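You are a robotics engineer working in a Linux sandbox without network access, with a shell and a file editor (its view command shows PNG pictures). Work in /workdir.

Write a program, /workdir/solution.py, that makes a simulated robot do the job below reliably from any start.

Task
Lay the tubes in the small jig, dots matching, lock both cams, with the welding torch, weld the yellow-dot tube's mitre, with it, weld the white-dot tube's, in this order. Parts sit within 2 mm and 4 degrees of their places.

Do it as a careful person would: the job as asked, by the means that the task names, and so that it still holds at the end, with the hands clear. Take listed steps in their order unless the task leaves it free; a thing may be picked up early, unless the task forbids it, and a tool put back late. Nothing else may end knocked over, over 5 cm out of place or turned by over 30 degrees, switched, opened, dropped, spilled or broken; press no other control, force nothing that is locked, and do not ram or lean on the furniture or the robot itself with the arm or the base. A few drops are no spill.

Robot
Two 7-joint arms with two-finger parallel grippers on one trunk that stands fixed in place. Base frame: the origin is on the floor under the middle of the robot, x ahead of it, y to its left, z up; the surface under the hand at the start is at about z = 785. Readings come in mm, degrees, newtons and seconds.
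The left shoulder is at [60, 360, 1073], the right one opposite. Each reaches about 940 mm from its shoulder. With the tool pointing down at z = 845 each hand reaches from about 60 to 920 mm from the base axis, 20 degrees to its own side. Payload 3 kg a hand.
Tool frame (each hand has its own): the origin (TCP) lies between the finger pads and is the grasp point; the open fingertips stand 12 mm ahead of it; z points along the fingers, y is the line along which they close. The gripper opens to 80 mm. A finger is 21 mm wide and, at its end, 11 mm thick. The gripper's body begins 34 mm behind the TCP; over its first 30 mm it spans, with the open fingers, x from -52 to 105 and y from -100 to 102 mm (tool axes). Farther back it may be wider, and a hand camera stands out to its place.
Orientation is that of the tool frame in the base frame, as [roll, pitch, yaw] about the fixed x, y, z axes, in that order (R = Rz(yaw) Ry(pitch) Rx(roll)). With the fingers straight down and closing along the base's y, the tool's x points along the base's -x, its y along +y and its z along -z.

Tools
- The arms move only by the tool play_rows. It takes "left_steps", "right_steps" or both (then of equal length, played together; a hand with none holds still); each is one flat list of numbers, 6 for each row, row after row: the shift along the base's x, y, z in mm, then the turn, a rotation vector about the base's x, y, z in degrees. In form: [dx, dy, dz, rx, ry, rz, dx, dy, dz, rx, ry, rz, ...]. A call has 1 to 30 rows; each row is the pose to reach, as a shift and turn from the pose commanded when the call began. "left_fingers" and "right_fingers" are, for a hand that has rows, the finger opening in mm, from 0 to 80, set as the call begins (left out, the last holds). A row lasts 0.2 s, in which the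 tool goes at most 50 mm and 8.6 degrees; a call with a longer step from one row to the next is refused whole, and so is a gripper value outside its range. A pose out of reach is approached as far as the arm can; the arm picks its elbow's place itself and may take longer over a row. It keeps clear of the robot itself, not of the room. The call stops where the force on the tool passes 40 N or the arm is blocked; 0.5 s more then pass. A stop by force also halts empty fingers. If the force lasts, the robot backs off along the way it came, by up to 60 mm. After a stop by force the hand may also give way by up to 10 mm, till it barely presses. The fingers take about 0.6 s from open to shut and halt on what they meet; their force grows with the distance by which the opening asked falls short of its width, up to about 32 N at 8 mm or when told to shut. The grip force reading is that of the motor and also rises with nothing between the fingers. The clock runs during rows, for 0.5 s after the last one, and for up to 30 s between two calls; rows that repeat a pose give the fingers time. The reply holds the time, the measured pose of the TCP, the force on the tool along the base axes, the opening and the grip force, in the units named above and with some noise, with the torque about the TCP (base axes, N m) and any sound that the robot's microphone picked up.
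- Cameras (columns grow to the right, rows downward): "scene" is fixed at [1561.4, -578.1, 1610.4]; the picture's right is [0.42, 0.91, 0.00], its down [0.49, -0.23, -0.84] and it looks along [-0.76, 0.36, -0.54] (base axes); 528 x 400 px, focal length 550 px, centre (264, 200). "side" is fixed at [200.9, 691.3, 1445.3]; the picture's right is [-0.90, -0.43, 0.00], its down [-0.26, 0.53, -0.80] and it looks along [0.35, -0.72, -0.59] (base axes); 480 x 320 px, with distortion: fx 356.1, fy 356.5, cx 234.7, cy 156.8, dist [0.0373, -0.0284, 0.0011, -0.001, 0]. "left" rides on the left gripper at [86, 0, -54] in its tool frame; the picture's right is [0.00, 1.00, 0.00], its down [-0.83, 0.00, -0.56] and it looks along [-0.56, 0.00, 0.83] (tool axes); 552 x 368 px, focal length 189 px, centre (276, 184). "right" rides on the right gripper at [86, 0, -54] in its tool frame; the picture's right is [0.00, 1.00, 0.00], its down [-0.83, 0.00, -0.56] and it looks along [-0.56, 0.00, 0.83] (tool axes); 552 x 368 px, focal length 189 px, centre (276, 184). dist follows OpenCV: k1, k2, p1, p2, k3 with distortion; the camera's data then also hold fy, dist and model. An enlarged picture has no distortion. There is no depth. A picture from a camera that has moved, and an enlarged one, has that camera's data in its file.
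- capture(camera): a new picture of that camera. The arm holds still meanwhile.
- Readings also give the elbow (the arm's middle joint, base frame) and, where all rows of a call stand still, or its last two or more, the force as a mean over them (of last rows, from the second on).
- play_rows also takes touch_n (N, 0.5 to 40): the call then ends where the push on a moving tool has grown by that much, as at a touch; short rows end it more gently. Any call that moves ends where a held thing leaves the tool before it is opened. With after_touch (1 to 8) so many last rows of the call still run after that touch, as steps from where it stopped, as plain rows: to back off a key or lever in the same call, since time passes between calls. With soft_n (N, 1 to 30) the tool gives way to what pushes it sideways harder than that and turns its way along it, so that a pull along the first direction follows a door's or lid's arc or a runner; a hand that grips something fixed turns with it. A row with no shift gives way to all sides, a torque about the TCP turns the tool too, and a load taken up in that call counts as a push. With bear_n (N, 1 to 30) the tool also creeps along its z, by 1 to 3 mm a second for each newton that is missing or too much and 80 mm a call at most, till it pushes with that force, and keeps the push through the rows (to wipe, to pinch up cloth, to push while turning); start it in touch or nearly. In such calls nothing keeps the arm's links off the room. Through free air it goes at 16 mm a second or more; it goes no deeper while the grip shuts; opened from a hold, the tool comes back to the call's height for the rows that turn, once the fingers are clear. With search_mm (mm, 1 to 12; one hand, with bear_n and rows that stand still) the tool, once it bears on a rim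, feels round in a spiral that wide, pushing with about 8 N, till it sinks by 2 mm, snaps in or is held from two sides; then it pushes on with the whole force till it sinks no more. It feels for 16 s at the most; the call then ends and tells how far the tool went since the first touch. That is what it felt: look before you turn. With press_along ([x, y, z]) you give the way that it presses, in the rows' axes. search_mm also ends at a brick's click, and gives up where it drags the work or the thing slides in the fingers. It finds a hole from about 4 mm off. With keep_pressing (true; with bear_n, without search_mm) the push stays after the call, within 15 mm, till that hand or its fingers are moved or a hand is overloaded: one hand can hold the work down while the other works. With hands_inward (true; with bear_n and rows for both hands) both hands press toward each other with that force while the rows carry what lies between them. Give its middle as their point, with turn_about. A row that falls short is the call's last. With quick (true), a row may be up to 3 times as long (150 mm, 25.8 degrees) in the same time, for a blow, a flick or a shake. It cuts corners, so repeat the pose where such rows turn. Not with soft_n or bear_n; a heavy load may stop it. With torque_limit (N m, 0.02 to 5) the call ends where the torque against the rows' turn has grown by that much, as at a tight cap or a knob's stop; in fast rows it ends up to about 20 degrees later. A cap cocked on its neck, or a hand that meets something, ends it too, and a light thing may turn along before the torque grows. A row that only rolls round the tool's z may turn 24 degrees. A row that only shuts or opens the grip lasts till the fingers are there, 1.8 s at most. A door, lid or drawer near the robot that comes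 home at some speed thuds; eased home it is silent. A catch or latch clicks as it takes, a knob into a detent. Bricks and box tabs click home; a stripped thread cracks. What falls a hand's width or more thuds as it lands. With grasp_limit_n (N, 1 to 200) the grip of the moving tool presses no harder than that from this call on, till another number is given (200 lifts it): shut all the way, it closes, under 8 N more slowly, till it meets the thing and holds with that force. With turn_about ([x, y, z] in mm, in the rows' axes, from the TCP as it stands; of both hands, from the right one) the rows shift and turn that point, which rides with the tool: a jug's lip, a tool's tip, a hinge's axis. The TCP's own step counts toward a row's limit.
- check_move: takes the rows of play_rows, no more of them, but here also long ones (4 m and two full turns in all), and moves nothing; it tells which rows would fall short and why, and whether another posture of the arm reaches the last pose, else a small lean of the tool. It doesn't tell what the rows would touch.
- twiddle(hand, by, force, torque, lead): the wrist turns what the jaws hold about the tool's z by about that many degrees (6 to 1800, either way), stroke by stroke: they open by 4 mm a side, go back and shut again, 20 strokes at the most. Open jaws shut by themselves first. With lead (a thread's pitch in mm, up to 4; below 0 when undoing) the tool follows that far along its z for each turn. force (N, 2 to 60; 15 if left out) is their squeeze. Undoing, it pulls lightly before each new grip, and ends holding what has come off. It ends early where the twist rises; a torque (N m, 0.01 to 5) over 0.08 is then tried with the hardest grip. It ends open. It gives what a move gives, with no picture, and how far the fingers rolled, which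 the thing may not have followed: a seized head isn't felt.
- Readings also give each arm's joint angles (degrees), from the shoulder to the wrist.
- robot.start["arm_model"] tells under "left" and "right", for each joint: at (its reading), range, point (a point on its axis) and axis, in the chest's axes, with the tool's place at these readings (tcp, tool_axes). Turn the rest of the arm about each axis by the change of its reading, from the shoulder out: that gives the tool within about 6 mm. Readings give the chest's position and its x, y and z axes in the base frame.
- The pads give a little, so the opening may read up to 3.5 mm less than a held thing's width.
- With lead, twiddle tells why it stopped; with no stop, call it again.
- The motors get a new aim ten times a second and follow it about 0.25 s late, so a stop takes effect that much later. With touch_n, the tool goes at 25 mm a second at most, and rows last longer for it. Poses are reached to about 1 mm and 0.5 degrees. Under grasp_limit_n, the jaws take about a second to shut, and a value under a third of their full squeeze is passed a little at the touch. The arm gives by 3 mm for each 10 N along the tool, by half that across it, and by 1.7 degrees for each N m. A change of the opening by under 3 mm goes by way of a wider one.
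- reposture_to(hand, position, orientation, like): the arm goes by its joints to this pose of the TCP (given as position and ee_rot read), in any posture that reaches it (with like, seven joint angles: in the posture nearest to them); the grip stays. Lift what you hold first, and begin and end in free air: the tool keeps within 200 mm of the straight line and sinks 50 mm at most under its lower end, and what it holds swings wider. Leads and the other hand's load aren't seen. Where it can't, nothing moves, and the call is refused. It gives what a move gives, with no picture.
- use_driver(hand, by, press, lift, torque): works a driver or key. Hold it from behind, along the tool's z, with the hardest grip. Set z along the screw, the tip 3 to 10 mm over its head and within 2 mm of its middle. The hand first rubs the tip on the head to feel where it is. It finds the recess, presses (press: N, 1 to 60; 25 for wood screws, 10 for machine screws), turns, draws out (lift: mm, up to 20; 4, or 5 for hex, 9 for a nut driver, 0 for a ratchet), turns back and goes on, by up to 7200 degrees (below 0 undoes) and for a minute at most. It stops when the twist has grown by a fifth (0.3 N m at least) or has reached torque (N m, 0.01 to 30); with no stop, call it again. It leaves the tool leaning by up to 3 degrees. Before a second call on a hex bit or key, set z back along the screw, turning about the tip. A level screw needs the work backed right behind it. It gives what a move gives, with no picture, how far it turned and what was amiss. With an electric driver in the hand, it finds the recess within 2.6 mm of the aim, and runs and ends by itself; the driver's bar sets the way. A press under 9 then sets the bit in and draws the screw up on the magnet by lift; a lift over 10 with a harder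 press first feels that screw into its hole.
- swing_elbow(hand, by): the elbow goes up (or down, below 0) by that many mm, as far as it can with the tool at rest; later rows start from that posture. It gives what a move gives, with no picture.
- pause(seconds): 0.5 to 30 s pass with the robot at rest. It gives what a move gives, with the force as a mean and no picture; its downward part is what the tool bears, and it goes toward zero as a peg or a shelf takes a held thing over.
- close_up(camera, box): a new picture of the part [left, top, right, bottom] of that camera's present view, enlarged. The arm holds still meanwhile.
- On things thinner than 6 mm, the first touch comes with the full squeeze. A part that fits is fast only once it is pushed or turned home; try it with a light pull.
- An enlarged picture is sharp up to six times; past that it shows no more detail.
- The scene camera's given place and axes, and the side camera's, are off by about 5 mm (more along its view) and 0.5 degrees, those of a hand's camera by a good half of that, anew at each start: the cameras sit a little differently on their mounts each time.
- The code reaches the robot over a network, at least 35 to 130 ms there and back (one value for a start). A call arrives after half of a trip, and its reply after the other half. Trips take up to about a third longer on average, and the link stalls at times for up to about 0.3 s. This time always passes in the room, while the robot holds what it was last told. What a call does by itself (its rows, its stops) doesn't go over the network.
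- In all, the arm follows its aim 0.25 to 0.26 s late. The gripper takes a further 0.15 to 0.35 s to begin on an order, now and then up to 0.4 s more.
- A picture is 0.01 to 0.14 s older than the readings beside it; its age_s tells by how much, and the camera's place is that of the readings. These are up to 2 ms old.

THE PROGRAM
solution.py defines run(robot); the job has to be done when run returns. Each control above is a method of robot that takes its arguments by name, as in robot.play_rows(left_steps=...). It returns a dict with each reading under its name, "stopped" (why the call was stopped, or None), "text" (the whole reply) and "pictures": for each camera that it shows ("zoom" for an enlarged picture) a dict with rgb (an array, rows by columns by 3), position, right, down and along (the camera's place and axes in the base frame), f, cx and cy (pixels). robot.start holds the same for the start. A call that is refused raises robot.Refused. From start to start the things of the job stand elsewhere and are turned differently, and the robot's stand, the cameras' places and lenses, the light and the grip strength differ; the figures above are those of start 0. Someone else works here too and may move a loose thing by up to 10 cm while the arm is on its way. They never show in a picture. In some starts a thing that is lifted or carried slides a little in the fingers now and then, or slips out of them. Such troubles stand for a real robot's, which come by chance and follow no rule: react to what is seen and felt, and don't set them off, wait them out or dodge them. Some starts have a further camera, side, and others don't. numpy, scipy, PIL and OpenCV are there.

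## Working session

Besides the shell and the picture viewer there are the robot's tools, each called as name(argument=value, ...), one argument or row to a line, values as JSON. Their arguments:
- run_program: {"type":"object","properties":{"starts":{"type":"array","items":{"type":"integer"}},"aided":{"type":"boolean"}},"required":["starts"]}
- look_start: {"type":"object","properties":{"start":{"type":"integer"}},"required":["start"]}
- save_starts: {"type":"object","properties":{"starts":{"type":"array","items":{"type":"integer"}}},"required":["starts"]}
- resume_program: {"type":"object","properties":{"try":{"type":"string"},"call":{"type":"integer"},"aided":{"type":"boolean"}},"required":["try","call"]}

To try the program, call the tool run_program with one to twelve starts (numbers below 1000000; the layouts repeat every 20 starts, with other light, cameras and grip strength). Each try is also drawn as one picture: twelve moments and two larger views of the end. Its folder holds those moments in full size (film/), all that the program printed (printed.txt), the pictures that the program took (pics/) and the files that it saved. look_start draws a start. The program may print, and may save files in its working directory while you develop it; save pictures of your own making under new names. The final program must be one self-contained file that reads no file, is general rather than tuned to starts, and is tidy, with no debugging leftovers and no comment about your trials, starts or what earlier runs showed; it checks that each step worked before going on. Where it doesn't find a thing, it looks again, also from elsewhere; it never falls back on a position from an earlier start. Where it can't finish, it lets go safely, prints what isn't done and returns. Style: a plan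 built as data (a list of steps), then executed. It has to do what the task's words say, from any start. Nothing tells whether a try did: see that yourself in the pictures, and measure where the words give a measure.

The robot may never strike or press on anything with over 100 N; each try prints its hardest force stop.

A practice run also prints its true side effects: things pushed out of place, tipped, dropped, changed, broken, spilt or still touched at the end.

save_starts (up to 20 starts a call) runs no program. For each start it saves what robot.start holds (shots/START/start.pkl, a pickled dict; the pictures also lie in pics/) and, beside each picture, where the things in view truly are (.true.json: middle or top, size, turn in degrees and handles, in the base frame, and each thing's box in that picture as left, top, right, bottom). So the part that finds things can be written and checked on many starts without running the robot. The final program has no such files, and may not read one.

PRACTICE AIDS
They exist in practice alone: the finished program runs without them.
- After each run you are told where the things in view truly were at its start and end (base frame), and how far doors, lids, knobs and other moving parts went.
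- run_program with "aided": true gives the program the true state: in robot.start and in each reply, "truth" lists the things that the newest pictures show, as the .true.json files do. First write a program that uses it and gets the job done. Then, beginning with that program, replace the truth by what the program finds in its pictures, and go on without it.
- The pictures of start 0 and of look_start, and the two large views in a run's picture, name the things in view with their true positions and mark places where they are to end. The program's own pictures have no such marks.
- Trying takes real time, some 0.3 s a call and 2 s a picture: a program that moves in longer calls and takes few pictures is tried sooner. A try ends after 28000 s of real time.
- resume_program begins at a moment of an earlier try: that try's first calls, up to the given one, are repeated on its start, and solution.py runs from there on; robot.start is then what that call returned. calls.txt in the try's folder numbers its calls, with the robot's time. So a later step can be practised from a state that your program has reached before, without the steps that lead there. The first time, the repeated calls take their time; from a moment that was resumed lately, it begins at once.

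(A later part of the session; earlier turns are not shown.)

```bash
cd /workdir; grep -v "^ *#[0-9]* [0-9.]* play.*)$" runs/022_start5/log.txt | grep -v "^ *> " | grep -v " pic " | cut -c1-260
```

```text
 #1 2.00 play (l 7 (539.70 439.60 1055.20) F (-0.20 0.50 0.00) gap 79.90 q (-3 -9 -6 131 -1 57 -8)) 
 #2 4.00 play (r 7 (555.00 -122.30 1112.40) F (-0.10 0.10 -0.30) gap 80.10 q (16 2 9 107 0 76 5)) 
   = search_jig <[616. -86. 795.] [0. 0. 0.]>
  #5 7.80 play (r 8 (596.00 -51.50 938.70) F (0.00 0.80 0.70) gap 80.10 q (19 16 10 123 -6 24 4)) 
  #8 12.40 play (r 14 (633.80 -47.50 930.30) F (-0.30 0.00 0.70) gap 80.10 q (27 26 1 103 -2 49 50)) 
  #11 17.40 play (r 16 (615.50 -36.50 925.40) F (-0.40 -0.30 0.20) gap 80.10 q (15 26 16 106 -8 48 -27)) 
  #12 21.20 play (r 16 (599.90 -26.70 921.10) F (-1.00 0.40 0.20) gap 80.10 q (4 28 29 106 -16 50 -98)) 
    = calibrate ([ 1.45 -0.05  3.89  0.2  -0.2  -0.19  0.19] <[614.8 -87.3 794.3] [0.  0.  0.1]>)
 < calibrate (. . .)
   = cable_across 0.32
   = cable_across 0.36
   = cable_across 0.33
< find_jig None
 #15 30.60 play (r 28 (539.80 -440.70 1054.30) F (-0.50 -0.20 -1.20) gap 80.10 q (-18 -9 8 131 1 57 -10)) 
< clear_jig None
  #16 34.80 play (l 18 (627.40 -36.30 930.90) F (-0.80 -0.10 -0.50) gap 79.90 q (26 33 10 93 -10 53 65)) 
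  #19 40.00 play (l 17 (570.40 -10.30 938.40) F (0.40 -0.60 -0.50) gap 79.90 q (13 18 20 126 -22 10 16)) 
  #22 45.00 play (l 16 (615.10 -53.40 922.10) F (-0.10 -0.20 -0.60) gap 79.90 q (4 39 37 95 -23 50 -41)) 
  #25 50.00 play (l 16 (593.70 -48.90 920.20) F (0.40 0.10 0.70) gap 79.90 q (-2 43 49 94 -35 60 -103)) 
    = calibrate ([ 1.34  4.29 -2.45 -0.01 -0.23  0.08  0.07] <[614.3 -87.9 795. ] [ 0.   0.  -0.1]>)
 < calibrate (. . . .)
< measure_jig None
  #28 56.10 play (l 15 (656.10 324.70 1099.80) F (0.30 0.70 -0.40) gap 79.90 q (-50 19 61 99 -14 76 -146)) 
  #31 61.10 play (l 16 (594.30 391.90 1094.40) F (0.80 -0.50 0.50) gap 79.90 q (-62 -4 54 117 15 67 -104)) 
  #34 67.70 play (l 24 (548.10 285.20 1103.90) F (-0.70 -0.50 0.00) gap 79.90 q (-70 -39 67 125 37 72 0)) 
    = search_part (<[548.3 203.5 797.5] [  0.    0.  156.4]> 0.69)
    = search_part (<[653.2 378.9 797.5] [ 0.   0.  33.9]> 0.66)
    = search_part (<[513.9 374.8 797.5] [  0.    0.  -80.1]> 0.63)
 < find_part:red <[548.3 203.5 797.5] [  0.    0.  156.4]>
  < choose_grip:red <[ 0.   0.  11.5] [180.   0.  -0.]>
  #37 74.40 play (l 2 (548.10 285.20 1103.90) F (-0.30 0.40 0.10) gap 79.90 q (-70 -39 67 125 37 72 0)) 
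  #38 77.40 repo (l 0 (547.70 284.90 1104.40) F (-0.10 -0.10 0.60) gap 79.90 q (8 -12 0 127 -1 61 30)) 
  #39 80.60 play (l 13 (548.70 203.50 839.60) F (0.90 0.60 -0.50) gap 35.40 q (13 17 3 134 -2 27 -4)) 
  #42 83.00 play (l 2 (548.20 204.00 829.90) F (-0.60 0.50 0.20) gap 35.40 q (13 19 3 134 -2 26 -4)) 
  #43 84.00 play (l 2 (548.20 203.90 828.70) F (0.20 0.30 -0.70) gap 35.40 q (13 19 3 134 -2 26 -4)) 
  #44 85.30 play (l 4 (548.70 203.80 808.90) F (-0.90 0.50 0.20) gap 35.40 q (13 22 3 134 -2 22 -4)) 
  #45 87.20 play (l 4 (548.80 203.80 808.90) F (-0.30 -0.60 0.90) gap 24.60 q (13 22 3 134 -2 22 -4)) 
 < pick_part:red <[-0.4 -0.2 11.4] [-179.6    0.5    0.1]>
  #46 91.20 play (l 17 (577.60 73.20 870.70) F (0.70 0.50 -1.40) gap 24.60 q (11 24 17 118 -11 38 -57)) 
  #47 95.20 play (l 17 (614.50 -85.10 871.20) F (0.40 -0.40 -1.70) gap 24.60 q (14 47 31 85 -27 56 -126)) 
  < look_at_grip:red <[ 1.4 -0.3 11. ] [-179.8   -0.    -0.3]>
  #50 99.00 play (l 8 (615.60 -85.30 838.80) F (-0.50 0.90 -1.30) gap 24.60 q (15 49 29 85 -28 52 -126)) 
  #51 100.00 play (l 2 (615.50 -86.40 838.40) F (-0.60 -0.80 -0.70) gap 24.60 q (15 50 29 85 -28 52 -126)) 
  #52 101.00 play (l 2 (615.60 -86.50 838.50) F (0.00 0.90 -1.30) gap 24.60 q (15 50 29 85 -28 52 -126)) 
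  #53 103.20 play (l 8 (615.30 -84.90 819.10) F (-0.20 1.50 3.60) gap 24.60 q (15 52 29 84 -29 51 -126)) 
  #54 104.40 play (l 3 (615.90 -87.50 818.90) F (-0.20 4.50 2.00) gap 24.60 q (16 52 29 83 -29 51 -125)) 
 < seat_part:red True
 #55 106.60 play (l 4 (615.70 -87.50 818.90) F (-0.20 -0.40 -0.50) gap 34.70 q (16 52 29 84 -29 51 -125)) 
 #56 108.20 play (l 5 (615.70 -88.70 852.00) F (-0.20 0.50 0.10) gap 34.70 q (15 49 30 84 -28 53 -126)) 
 < is_seated:red True
< lay:red None
 < find_part:yellow <[653.2 378.9 797.5] [ 0.   0.  33.9]>
  < choose_grip:yellow <[-8.   0.  11.5] [180.   0. 180.]>
  #59 115.00 play (l 24 (632.90 168.70 905.10) F (0.30 0.00 0.40) gap 34.70 q (7 22 11 115 -6 43 -38)) 
  #60 120.20 play (l 23 (646.30 373.90 840.60) F (0.80 -1.10 -0.90) gap 34.70 q (5 26 -6 119 4 34 29)) 
  #63 122.50 play (l 2 (646.20 375.10 829.30) F (0.60 0.00 -0.40) gap 34.70 q (4 27 -6 119 5 32 28)) 
  #64 123.50 play (l 2 (647.00 373.90 828.50) F (-0.10 0.60 -1.50) gap 34.70 q (5 28 -6 119 5 32 29)) 
  #65 124.60 play (l 2 (647.00 373.90 829.30) F (1.10 0.40 0.20) gap 34.70 q (5 28 -6 118 5 33 29)) 
  #66 126.20 play (l 5 (646.60 374.40 809.00) F (-0.30 0.00 0.10) gap 34.70 q (4 30 -6 118 6 30 29)) 
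  #67 127.90 play (l 4 (646.50 374.50 809.00) F (1.40 0.20 0.80) gap 25.00 q (4 30 -6 118 6 30 29)) 
 < pick_part:yellow <[-8.  -0.  11.5] [-179.9    0.1 -179.5]>
  #68 132.60 play (l 28 (572.80 87.00 872.70) F (0.30 -0.70 0.20) gap 0.00 q (13 22 14 120 -8 37 -22)) !! stopped in row 21 (left hand): the held thing left the tool; the commanded pose is now the measured one
 < seat_part:yellow False
 #69 134.40 play (l 4 (573.50 89.30 872.50) F (0.00 0.50 -0.50) gap 35.10 q (13 22 14 120 -8 37 -22)) 
 #70 136.00 play (l 5 (573.20 89.60 907.40) F (-0.10 0.20 -0.40) gap 35.10 q (12 18 15 120 -7 41 -23)) 
 < is_seated:yellow False
  #73 142.20 play (l 22 (656.40 324.30 1100.90) F (-0.70 0.60 -0.40) gap 35.10 q (-13 11 17 99 -1 75 -155)) 
  #76 147.20 play (l 16 (594.50 391.90 1093.70) F (-1.00 0.20 -0.20) gap 35.10 q (-17 -2 10 117 12 66 -102)) 
  #79 153.70 play (l 24 (548.20 285.10 1104.40) F (0.20 -0.30 0.60) gap 35.10 q (-19 -13 26 127 5 61 24)) 
    = search_part (<[591.9  51.3 797.5] [  0.    0.  178.6]> 0.24)
    = search_part (<[599.3 182.6 797.5] [  0.    0.  -34.5]> 0.70)
    = search_part (<[514.1 374.8 797.5] [  0.    0.  -80.2]> 0.62)
 < find_part:yellow <[599.3 182.6 797.5] [  0.    0.  -34.5]>
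  < choose_grip:yellow <[-8.   0.  11.5] [180.   0. 180.]>
  #82 164.00 play (l 15 (592.70 187.70 840.90) F (0.00 -0.50 -0.90) gap 35.10 q (-10 26 27 124 -21 34 -1)) 
 < pick_part:yellow None
  #85 171.60 play (l 29 (655.50 324.00 1099.80) F (0.20 0.60 0.40) gap 35.10 q (-39 15 47 99 -8 76 -150)) 
  #88 176.60 play (l 16 (595.20 392.60 1095.00) F (-1.00 0.20 -0.10) gap 35.10 q (-46 -2 38 117 14 66 -103)) 
  #91 183.20 play (l 24 (548.00 285.00 1103.50) F (0.10 0.10 0.30) gap 35.10 q (-57 -26 59 127 23 65 10)) 
    = search_part (<[686.8  55.2 797.5] [   0.     0.  -168.6]> 0.23)
    = search_part (<[639.9 255.5 797.5] [  0.    0.  -34.9]> 0.65)
    = search_part (<[514.1 375.3 797.5] [  0.    0.  -80.3]> 0.63)
 < find_part:yellow <[639.9 255.5 797.5] [  0.    0.  -34.9]>
  < choose_grip:yellow <[-8.   0.  11.5] [180.   0. 180.]>
  #94 192.80 play (l 15 (632.70 260.00 841.00) F (-0.20 0.20 -0.70) gap 35.10 q (-39 39 49 117 -44 43 3)) 
  #97 195.10 play (l 2 (633.70 260.60 828.50) F (-0.30 0.40 -0.90) gap 35.10 q (-37 40 48 117 -45 42 4)) 
  #98 196.00 play (l 2 (633.70 260.60 829.40) F (0.40 -0.40 -0.10) gap 35.10 q (-37 40 48 117 -45 42 4)) 
  #99 197.00 play (l 2 (633.50 260.10 829.20) F (-0.40 -0.20 -0.20) gap 35.10 q (-37 40 48 116 -45 43 4)) 
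  #100 198.60 play (l 5 (634.10 260.20 808.50) F (0.40 0.00 0.50) gap 35.10 q (-35 42 45 116 -47 41 5)) 
  #101 200.40 play (l 4 (634.10 260.30 808.50) F (-0.20 0.30 -0.60) gap 24.60 q (-35 42 45 116 -47 41 5)) 
 < pick_part:yellow <[-7.6  0.2 11. ] [-179.9    0.  -180. ]>
  #102 204.40 play (l 17 (547.00 -17.80 871.00) F (0.20 0.70 -1.60) gap 24.50 q (-15 47 59 109 -50 54 -21)) 
  < look_at_grip:yellow <[-8.7  0.5 12.5] [-179.4   -0.9  179.9]>
  #105 208.20 play (l 8 (547.40 -20.10 839.50) F (-0.20 0.20 -0.40) gap 24.50 q (-12 50 56 107 -53 54 -20)) 
  #106 209.20 play (l 2 (547.00 -20.60 840.20) F (-0.10 -0.10 -1.50) gap 24.50 q (-12 50 56 107 -53 54 -20)) 
  #107 210.20 play (l 2 (546.90 -20.50 840.10) F (-0.20 0.40 -1.70) gap 24.50 q (-12 50 56 107 -53 54 -20)) 
  #108 212.40 play (l 8 (548.10 -20.10 820.50) F (-1.80 0.30 3.40) gap 24.50 q (-11 52 54 107 -54 52 -20)) 
 < seat_part:yellow True
 #109 214.50 play (l 4 (548.10 -20.20 820.50) F (0.20 0.20 0.30) gap 35.30 q (-11 52 54 107 -54 52 -20)) 
 #110 216.10 play (l 5 (547.90 -19.30 852.70) F (0.20 0.10 -0.10) gap 35.30 q (-13 48 57 107 -51 54 -21)) 
 < is_seated:yellow True
< lay:yellow None
 < find_part:white <[514.1 375.3 797.5] [  0.    0.  -80.3]>
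  < choose_grip:white <[-8.   0.  11.5] [180.   0. 180.]>
  #113 221.90 play (l 20 (513.30 383.20 840.50) F (-0.80 0.40 -0.20) gap 35.30 q (-77 33 68 141 -55 38 -44)) 
  #116 224.20 play (l 2 (511.90 381.70 829.20) F (0.10 0.50 0.50) gap 35.30 q (-75 34 65 141 -57 37 -43)) 
  #117 225.20 play (l 2 (513.10 382.60 829.20) F (-0.20 0.80 -0.60) gap 35.30 q (-75 34 65 141 -57 37 -43)) 
  #118 226.20 play (l 2 (513.10 382.70 829.20) F (-1.00 -0.10 0.60) gap 35.30 q (-75 34 65 141 -57 37 -43)) 
  #119 227.80 play (l 5 (511.50 382.20 808.80) F (0.20 -0.80 0.20) gap 35.30 q (-71 36 60 140 -61 35 -41)) 
  #120 229.60 play (l 4 (511.70 382.30 808.80) F (0.50 0.50 0.80) gap 24.50 q (-71 36 60 140 -61 35 -41)) 
 < pick_part:white <[-8.1 -0.9 11.3] [179.6   0.1 179.7]>
  #121 234.80 play (l 23 (681.30 -17.40 870.20) F (0.20 -0.30 -1.90) gap 24.50 q (-5 60 54 79 -50 65 -35)) 
  < look_at_grip:white <[-8.8  0.6 10.6] [-179.3   -0.4  179.8]>
  #124 238.60 play (l 8 (682.30 -20.50 838.80) F (0.30 0.80 -2.10) gap 24.50 q (-4 64 53 76 -52 65 -34)) 
  #125 239.60 play (l 2 (682.20 -20.50 838.30) F (1.00 0.50 -1.80) gap 24.50 q (-4 64 53 76 -52 65 -35)) 
  #126 240.80 play (l 2 (682.40 -19.30 838.10) F (-0.20 0.40 -1.10) gap 24.50 q (-4 64 53 76 -52 65 -35)) 
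  #127 243.00 play (l 8 (683.10 -21.10 819.20) F (-2.10 1.50 3.60) gap 24.50 q (-3 65 51 76 -52 63 -34)) 
 < seat_part:white True
 #128 245.00 play (l 4 (683.10 -21.10 819.10) F (0.10 0.30 0.30) gap 34.50 q (-3 65 51 76 -52 63 -34)) 
 #129 246.60 play (l 5 (683.20 -20.30 851.00) F (-0.60 0.40 0.30) gap 34.50 q (-3 63 52 76 -50 66 -35)) 
 < is_seated:white True
< lay:white None
 #132 252.60 play (l 21 (591.90 59.10 904.60) F (-0.10 0.10 0.30) gap 29.70 q (-32 55 72 109 -59 65 -115)) 
   = cam_angle (1.00 0.61)
 #135 255.00 play (l 3 (591.30 60.50 857.90) F (-0.50 -1.10 0.70) gap 29.70 q (-30 58 68 109 -63 62 -113)) 
 #136 256.00 play (l 2 (592.20 60.70 858.30) F (-0.10 0.30 0.50) gap 29.70 q (-30 58 68 109 -63 61 -112)) 
 #137 257.00 play (l 2 (592.30 60.60 858.40) F (-0.90 -0.30 0.50) gap 29.70 q (-30 58 68 109 -63 62 -113)) 
 #138 258.80 play (l 6 (592.20 59.60 832.20) F (0.00 0.90 0.00) gap 29.70 q (-28 59 65 108 -65 60 -112)) 
 #139 260.80 play (l 4 (592.30 60.10 832.50) F (-0.90 1.80 -0.90) gap 17.30 q (-28 59 65 108 -65 60 -112)) 
 #140 267.40 play (l 30 (547.50 104.90 832.50) F (7.60 -1.70 0.20) gap 17.30 q (-32 45 60 123 -56 46 -24)) 
 #141 269.60 play (l 4 (547.50 104.90 832.50) F (0.50 -0.30 0.20) gap 30.40 q (-32 45 60 122 -56 46 -24)) 
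 #142 271.40 play (l 6 (545.50 104.30 906.30) F (-0.50 0.30 -0.30) gap 30.40 q (-40 38 70 124 -47 52 -29)) 
   = cam_angle (90.00 0.59)
< lock:yellow None
 #145 274.20 play (l 5 (545.60 104.80 1005.10) F (0.40 -0.20 -0.30) gap 30.40 q (-51 33 85 121 -38 62 -34)) 
 #146 277.00 repo (l 0 (545.40 104.90 1004.60) F (1.20 0.50 -0.20) gap 30.40 q (12 4 15 123 -1 52 -60)) 
 #147 281.20 play (l 18 (637.00 59.10 905.80) F (-0.20 0.30 0.30) gap 30.40 q (24 28 3 104 -2 47 29)) 
   = cam_angle (0.00 0.37)
 #150 283.70 play (l 3 (636.70 59.30 857.50) F (-0.90 0.00 0.00) gap 30.40 q (24 33 3 104 -3 42 29)) 
 #151 284.70 play (l 2 (636.90 59.50 857.60) F (0.40 -0.60 -0.30) gap 30.40 q (23 33 3 104 -2 42 29)) 
 #152 285.80 play (l 2 (636.90 59.40 858.80) F (0.20 0.00 -0.20) gap 30.40 q (24 33 3 104 -3 42 29)) 
 #153 287.60 play (l 6 (637.30 59.50 832.60) F (-0.40 0.50 0.00) gap 30.40 q (24 36 3 104 -3 40 29)) 
 #154 289.40 play (l 4 (637.20 60.10 832.60) F (-1.20 2.20 0.50) gap 17.20 q (24 36 3 104 -3 40 29)) 
 #155 296.00 play (l 30 (682.40 105.40 832.90) F (-6.40 5.50 1.10) gap 17.20 q (5 41 19 97 -18 44 -58)) 
 #156 298.60 play (l 4 (682.50 105.40 832.90) F (-0.40 -0.40 -0.20) gap 30.10 q (5 41 19 97 -18 44 -58)) 
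 #157 300.40 play (l 6 (683.40 103.40 904.70) F (-0.70 0.40 0.30) gap 30.10 q (3 34 21 97 -16 51 -59)) 
   = cam_angle (90.00 0.58)
< lock:white None
 #160 303.60 play (l 7 (613.50 -27.50 930.10) F (-1.10 0.20 -0.90) gap 30.10 q (-4 32 39 109 5 31 -66)) 
 < is_seated:red True
 < is_seated:yellow True
 < is_seated:white True
< check_parts None
 #163 310.10 play (l 23 (540.50 438.80 1055.00) F (-0.50 -0.10 0.30) gap 30.10 q (-26 -9 16 131 3 57 -12)) 
  #164 312.10 play (r 7 (601.40 -311.10 1136.70) F (0.10 -0.10 -0.10) gap 80.10 q (-9 4 16 102 -3 84 -12)) 
    = search_torch (<[ 621.9 -248.5  803.5] [-176.6   -0.1   37.3]> 0.55)
 < find_torch <[ 621.9 -248.5  803.5] [-176.6   -0.1   37.3]>
 #167 319.10 play (r 12 (627.90 -244.10 857.60) F (0.50 -0.50 0.10) gap 60.10 q (-4 24 15 120 -11 35 -18)) 
 #170 321.60 play (r 2 (627.60 -243.40 837.00) F (-0.70 -0.20 -0.50) gap 60.10 q (-3 27 15 120 -12 33 -17)) 
 #171 323.80 play (r 8 (627.70 -243.30 802.00) F (0.20 0.10 -0.10) gap 60.10 q (-2 31 13 119 -13 30 -16)) 
 #172 325.80 play (r 4 (627.70 -243.40 802.10) F (0.60 -0.80 -0.20) gap 34.80 q (-2 31 13 119 -13 30 -16)) 
 #173 330.60 play (r 21 (627.10 -243.40 997.30) F (0.80 0.10 -6.60) gap 34.80 q (-29 20 32 109 28 68 -53)) 
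 #174 335.40 play (r 21 (628.10 -242.50 1042.80) F (0.20 0.00 -6.80) gap 34.80 q (-36 35 36 94 42 95 -60)) 
 #175 339.80 play (r 19 (627.30 -243.40 1152.10) F (-0.10 0.00 -7.40) gap 34.80 q (-48 25 44 104 65 96 -83)) 
< take_torch None tip in hand [259.5 -81.   -1.5] <[ 8.   0.  -1.5] [   0.    0. -180.]>
 < welding_turn [[ 0.6   0.77 -0.21]
 [ 0.13  0.16  0.98]
 [ 0.79 -0.62 -0.  ]]
 < look_at_torch 0.58 tip in hand [257.67 -82.65  14.98] <[ 7.6  0.2 -5.7] [  9.5   1.7 179.3]>
 #178 344.30 play (r 12 (627.70 -74.50 1152.90) F (0.70 -0.90 -7.30) gap 34.70 q (-35 18 50 110 76 72 -82)) 
 < look_at_torch 0.54 tip in hand [257.29 -82.58  18.72] <[ 7.4  0.  -5.1] [ 10.6   2.  179.3]>
 #181 347.10 play (r 4 (627.30 -75.40 1118.40) F (-0.30 -0.40 -7.00) gap 34.70 q (-34 21 48 111 74 69 -85)) 
 < look_at_torch 0.53 tip in hand [256.86 -82.57  17.3 ] <[ 7.   0.3 -5.3] [ 10.5   1.8 179.3]>
 #184 349.80 play (r 3 (627.40 -75.20 1097.00) F (-0.40 0.20 -6.80) gap 34.70 q (-33 22 48 112 75 68 -87)) 
 < look_at_torch 0.47 tip in hand [254.45 -86.16   7.25] <[ 5.2  1.  -3.1] [  6.8   0.2 178.5]>
  #187 355.70 play (l 19 (469.10 -72.80 989.90) F (-0.70 0.30 0.00) gap 30.10 q (-66 -17 113 140 -6 -6 30)) 
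  #192 363.20 play (l 14 (538.90 -36.10 990.80) F (0.20 0.10 0.20) gap 30.10 q (-88 -26 114 118 79 60 -112)) 
 < measure_tip 0.72 tip in hand [257.51 -80.65  10.21] <[ 7.3  3.1 -4.5] [  1.6   2.8 179.4]>
 #197 368.60 play (r 6 (630.20 -67.20 1076.50) F (0.20 -0.80 -6.70) gap 34.70 q (-31 25 47 112 74 66 -89)) 
 #198 369.60 play (r 2 (629.50 -66.90 1075.30) F (0.20 0.20 -8.00) gap 34.70 q (-31 25 47 112 74 66 -89)) 
 #199 370.60 play (r 2 (629.40 -67.00 1076.20) F (0.50 -1.00 -7.00) gap 34.70 q (-31 25 47 112 74 66 -89)) 
 #200 374.60 play (l 17 (601.90 55.30 1037.20) F (-0.10 -0.30 0.10) gap 70.30 q (-122 -30 129 123 118 103 -109)) 
 #201 377.60 play (l 12 (608.70 -73.60 1048.90) F (0.70 0.00 0.40) gap 70.30 q (-116 -33 136 113 128 90 -105)) 
 #202 378.60 play (l 2 (607.80 -73.30 1050.00) F (0.20 -0.60 0.10) gap 70.30 q (-116 -33 136 113 128 91 -106)) 
 #203 379.50 play (l 2 (608.50 -74.20 1049.50) F (0.10 0.50 -0.10) gap 70.30 q (-116 -33 136 113 128 90 -106)) 
 #204 380.90 play (l 4 (604.00 -73.20 1052.10) F (3.30 -1.20 -0.60) gap 70.70 q (-115 -31 135 114 128 90 -106)) 
 < look_at_torch_dev None tip in hand [257.51 -80.65  10.21] <[ 7.3  3.1 -4.5] [  1.6   2.8 179.4]>
  #207 386.50 play (l 19 (614.60 -61.60 1050.40) F (1.20 -0.60 -2.00) gap 70.50 q (-116 -33 134 113 128 92 -104)) (r 19 (640.60 -55.70 1076.00) F (-1.30 0.00 -5.90) gap 34.70 q (-30 28 48 109 72 64 -88)) !! heard: click
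 < weld_run:yellow True
 < look_at_torch_dev None tip in hand [257.51 -80.65  10.21] <[ 7.3  3.1 -4.5] [  1.6   2.8 179.4]>
  #210 392.10 play (l 19 (627.20 -50.50 1051.10) F (1.30 -0.60 -2.30) gap 70.50 q (-118 -35 134 111 127 93 -104)) (r 19 (653.20 -44.50 1076.50) F (0.10 0.30 -4.80) gap 34.70 q (-28 31 48 106 71 62 -87)) !! heard: click
 < weld_run:yellow True
 < look_at_torch_dev None tip in hand [257.51 -80.65  10.21] <[ 7.3  3.1 -4.5] [  1.6   2.8 179.4]>
 #213 396.30 play (l 12 (625.90 78.30 1037.50) F (0.50 -0.70 0.10) gap 70.20 q (-126 -33 128 119 118 106 -107)) 
 #214 398.70 play (r 9 (653.30 -104.40 1125.70) F (-0.60 -0.40 -7.40) gap 34.70 q (-35 24 47 107 71 71 -83)) 
 #218 405.70 play (l 5 (547.00 -78.00 931.50) F (0.10 0.00 -0.20) gap 70.20 q (-84 -47 112 107 73 60 -93)) 
 #221 408.70 play (l 6 (547.50 41.20 961.20) F (0.10 -0.50 -0.50) gap 70.20 q (-79 -37 102 121 67 61 -103)) 
< weld:yellow None
 < welding_turn [[ 0.6   0.77 -0.21]
 [ 0.13  0.16  0.98]
 [ 0.79 -0.62 -0.  ]]
 < look_at_torch 0.27 tip in hand [234.72 -85.9  -81.83] <[-2.4  0.  -3.1] [ -1.  -17.9 178.8]>
 #224 413.70 play (r 15 (781.20 -77.70 1146.70) F (-0.10 -0.70 -6.90) gap 34.70 q (-22 53 47 75 74 73 -78)) 
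 < look_at_torch 0.22 tip in hand [233.83 -83.67 -66.43] <[-7.9 -0.  -0.4] [  3.  -16.2 179.3]>
 #227 416.70 play (r 5 (779.00 -80.70 1107.80) F (-0.10 -0.80 -5.60) gap 34.70 q (-23 52 45 78 74 70 -82)) 
 < look_at_torch 0.24 tip in hand [244.22 -79.59 -61.09] <[-1.  -0.4 -2.6] [  11.5  -17.1 -180. ]>
 #230 420.20 play (r 7 (782.30 -78.60 1092.60) F (-0.20 -0.70 -6.50) gap 34.70 q (-23 48 45 84 78 61 -88)) 
 < look_at_torch 0.24 tip in hand [252.79 -65.42 -34.36] <[-1.2  0.1 -2.7] [  32.1  -16.8 -179.3]>
 #233 422.80 play (l 3 (547.50 41.40 1005.20) F (-1.10 0.20 -0.10) gap 70.20 q (-75 -34 96 120 62 64 -100)) 
 #234 426.00 repo (l 0 (547.90 40.40 1005.20) F (0.00 -0.30 0.30) gap 70.20 q (7 6 23 124 23 41 -76)) 
  #235 430.20 play (l 18 (609.10 -55.40 993.20) F (0.30 -0.50 -0.10) gap 70.20 q (73 24 -37 121 -5 0 28)) 
  #240 436.00 play (l 14 (671.80 -8.50 993.70) F (-0.40 0.30 -0.20) gap 70.20 q (-28 48 64 104 -10 30 -59)) 
 < measure_tip 0.36 tip in hand [243.92 -71.14 -91.83] <[ -4.1  -2.7 -31.8] [  17.   -19.1 -177.9]>
 #245 442.00 play (r 9 (793.00 -48.40 1071.00) F (-0.30 -0.50 -7.20) gap 34.70 q (-19 53 45 79 77 59 -89)) 
 #246 446.00 play (l 17 (765.80 45.30 1029.60) F (-0.10 0.10 -0.60) gap 70.20 q (-37 87 82 87 25 39 -84)) 
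 #247 448.80 play (l 11 (776.10 -74.50 1045.60) F (-3.50 15.70 -7.60) gap 70.10 q (-19 86 82 73 30 35 -85)) 
 #248 449.80 play (l 2 (777.10 -78.40 1046.60) F (-2.00 21.80 -9.60) gap 70.10 q (-18 86 82 72 30 35 -85)) 
 #249 450.80 play (l 2 (776.60 -79.90 1047.20) F (1.90 25.20 -11.40) gap 70.00 q (-18 85 82 72 30 35 -85)) 
 #250 452.70 play (l 9 (777.50 -87.70 1049.40) F (-0.30 1.80 0.30) gap 70.30 q (-16 86 82 70 30 35 -86)) !! stopped in row 7 (left hand): the force on the tool passed its limit at 42 N (the readings are from after the stop) (hand on the other arm); the command
 < look_at_torch_dev None tip in hand [243.92 -71.14 -91.83] <[ -4.1  -2.7 -31.8] [  17.   -19.1 -177.9]>
  #253 458.30 play (l 19 (766.90 -86.20 1052.80) F (-4.00 17.20 -7.00) gap 69.20 q (-19 87 84 76 31 31 -89)) (r 19 (787.70 -68.70 1079.30) F (2.10 -16.10 0.50) gap 34.70 q (-20 51 43 80 74 62 -87)) 
 < weld_run:white False
 < look_at_torch_dev None tip in hand [243.92 -71.14 -91.83] <[ -4.1  -2.7 -31.8] [  17.   -19.1 -177.9]>
  #256 463.90 play (l 19 (758.30 -84.00 1056.10) F (-4.20 30.50 -15.70) gap 69.20 q (-21 88 86 79 32 29 -91)) (r 19 (779.20 -65.80 1082.00) F (4.30 -30.90 8.00) gap 34.70 q (-21 49 44 82 74 62 -87)) 
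 < weld_run:white False
 < look_at_torch_dev None tip in hand [243.92 -71.14 -91.83] <[ -4.1  -2.7 -31.8] [  17.   -19.1 -177.9]>
 #259 466.00 play (l 13 (761.00 -88.10 1054.90) F (1.90 -0.10 -1.50) gap 69.90 q (-20 88 85 78 32 29 -91)) !! stopped in row 2 (left hand): the force on the tool passed its limit at 49 N (the readings are from after the stop) (hand on the other arm); the comma
 #260 468.40 play (r 9 (782.00 -130.20 1131.60) F (5.00 2.40 -11.60) gap 34.80 q (-27 44 44 83 72 67 -83)) 
 #261 473.40 play (l 21 (688.10 -110.00 924.90) F (-0.20 8.70 0.40) gap 70.50 q (23 54 22 59 -17 66 -45)) 
 #264 476.10 play (l 5 (679.30 -82.20 931.80) F (0.30 -0.70 -1.00) gap 70.50 q (8 46 32 81 -7 47 -56)) 
 #267 479.10 play (l 6 (678.40 37.60 961.50) F (1.00 1.20 0.30) gap 70.50 q (-6 34 36 97 -1 46 -66)) 
< weld:white None
 #268 484.10 play (l 22 (540.00 439.80 1055.00) F (-0.40 -0.20 -0.10) gap 70.50 q (-26 -9 15 131 3 57 -12)) 
 #269 489.10 play (r 22 (627.10 -243.60 1070.70) F (0.60 0.20 -5.90) gap 34.70 q (-38 36 38 94 48 99 -62)) 
 #270 494.10 play (r 22 (627.10 -243.20 1010.40) F (-0.90 0.60 -5.70) gap 35.00 q (-30 23 32 105 34 76 -58)) 
 #271 498.90 play (r 21 (627.70 -242.40 933.00) F (-0.20 -0.60 -5.70) gap 35.00 q (-12 13 23 127 -1 30 -26)) 
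 < look_at_torch 0.25 tip in hand [256.   -83.25 -85.12] <[ 16.4  -0.7 -10.2] [  8.3 -20.  179.4]>
 #274 504.50 play (r 8 (636.00 -236.00 848.60) F (-0.20 0.20 -6.40) gap 35.00 q (0 24 9 132 -16 3 -13)) 
 #275 507.60 play (r 11 (636.90 -237.00 804.20) F (0.90 0.00 -4.40) gap 35.00 q (4 31 3 130 -18 -2 -12)) !! stopped in row 11 (right hand): the force on the tool changed by as much as was asked; the commanded pose now lies on the row's line, as far along as th
 #276 509.40 play (r 4 (637.80 -238.00 805.10) F (1.40 -2.10 3.50) gap 59.10 q (4 31 4 130 -18 -2 -12)) 
 #277 511.60 play (r 8 (635.90 -237.40 903.00) F (-0.30 -0.80 0.00) gap 59.30 q (-5 16 15 133 -13 9 -17)) 
 #278 514.80 play (r 13 (541.10 -440.10 1055.30) F (0.40 0.20 -0.90) gap 59.30 q (-17 -9 8 131 1 57 -10)) 
< put_torch_back None
real s 1265.77
```

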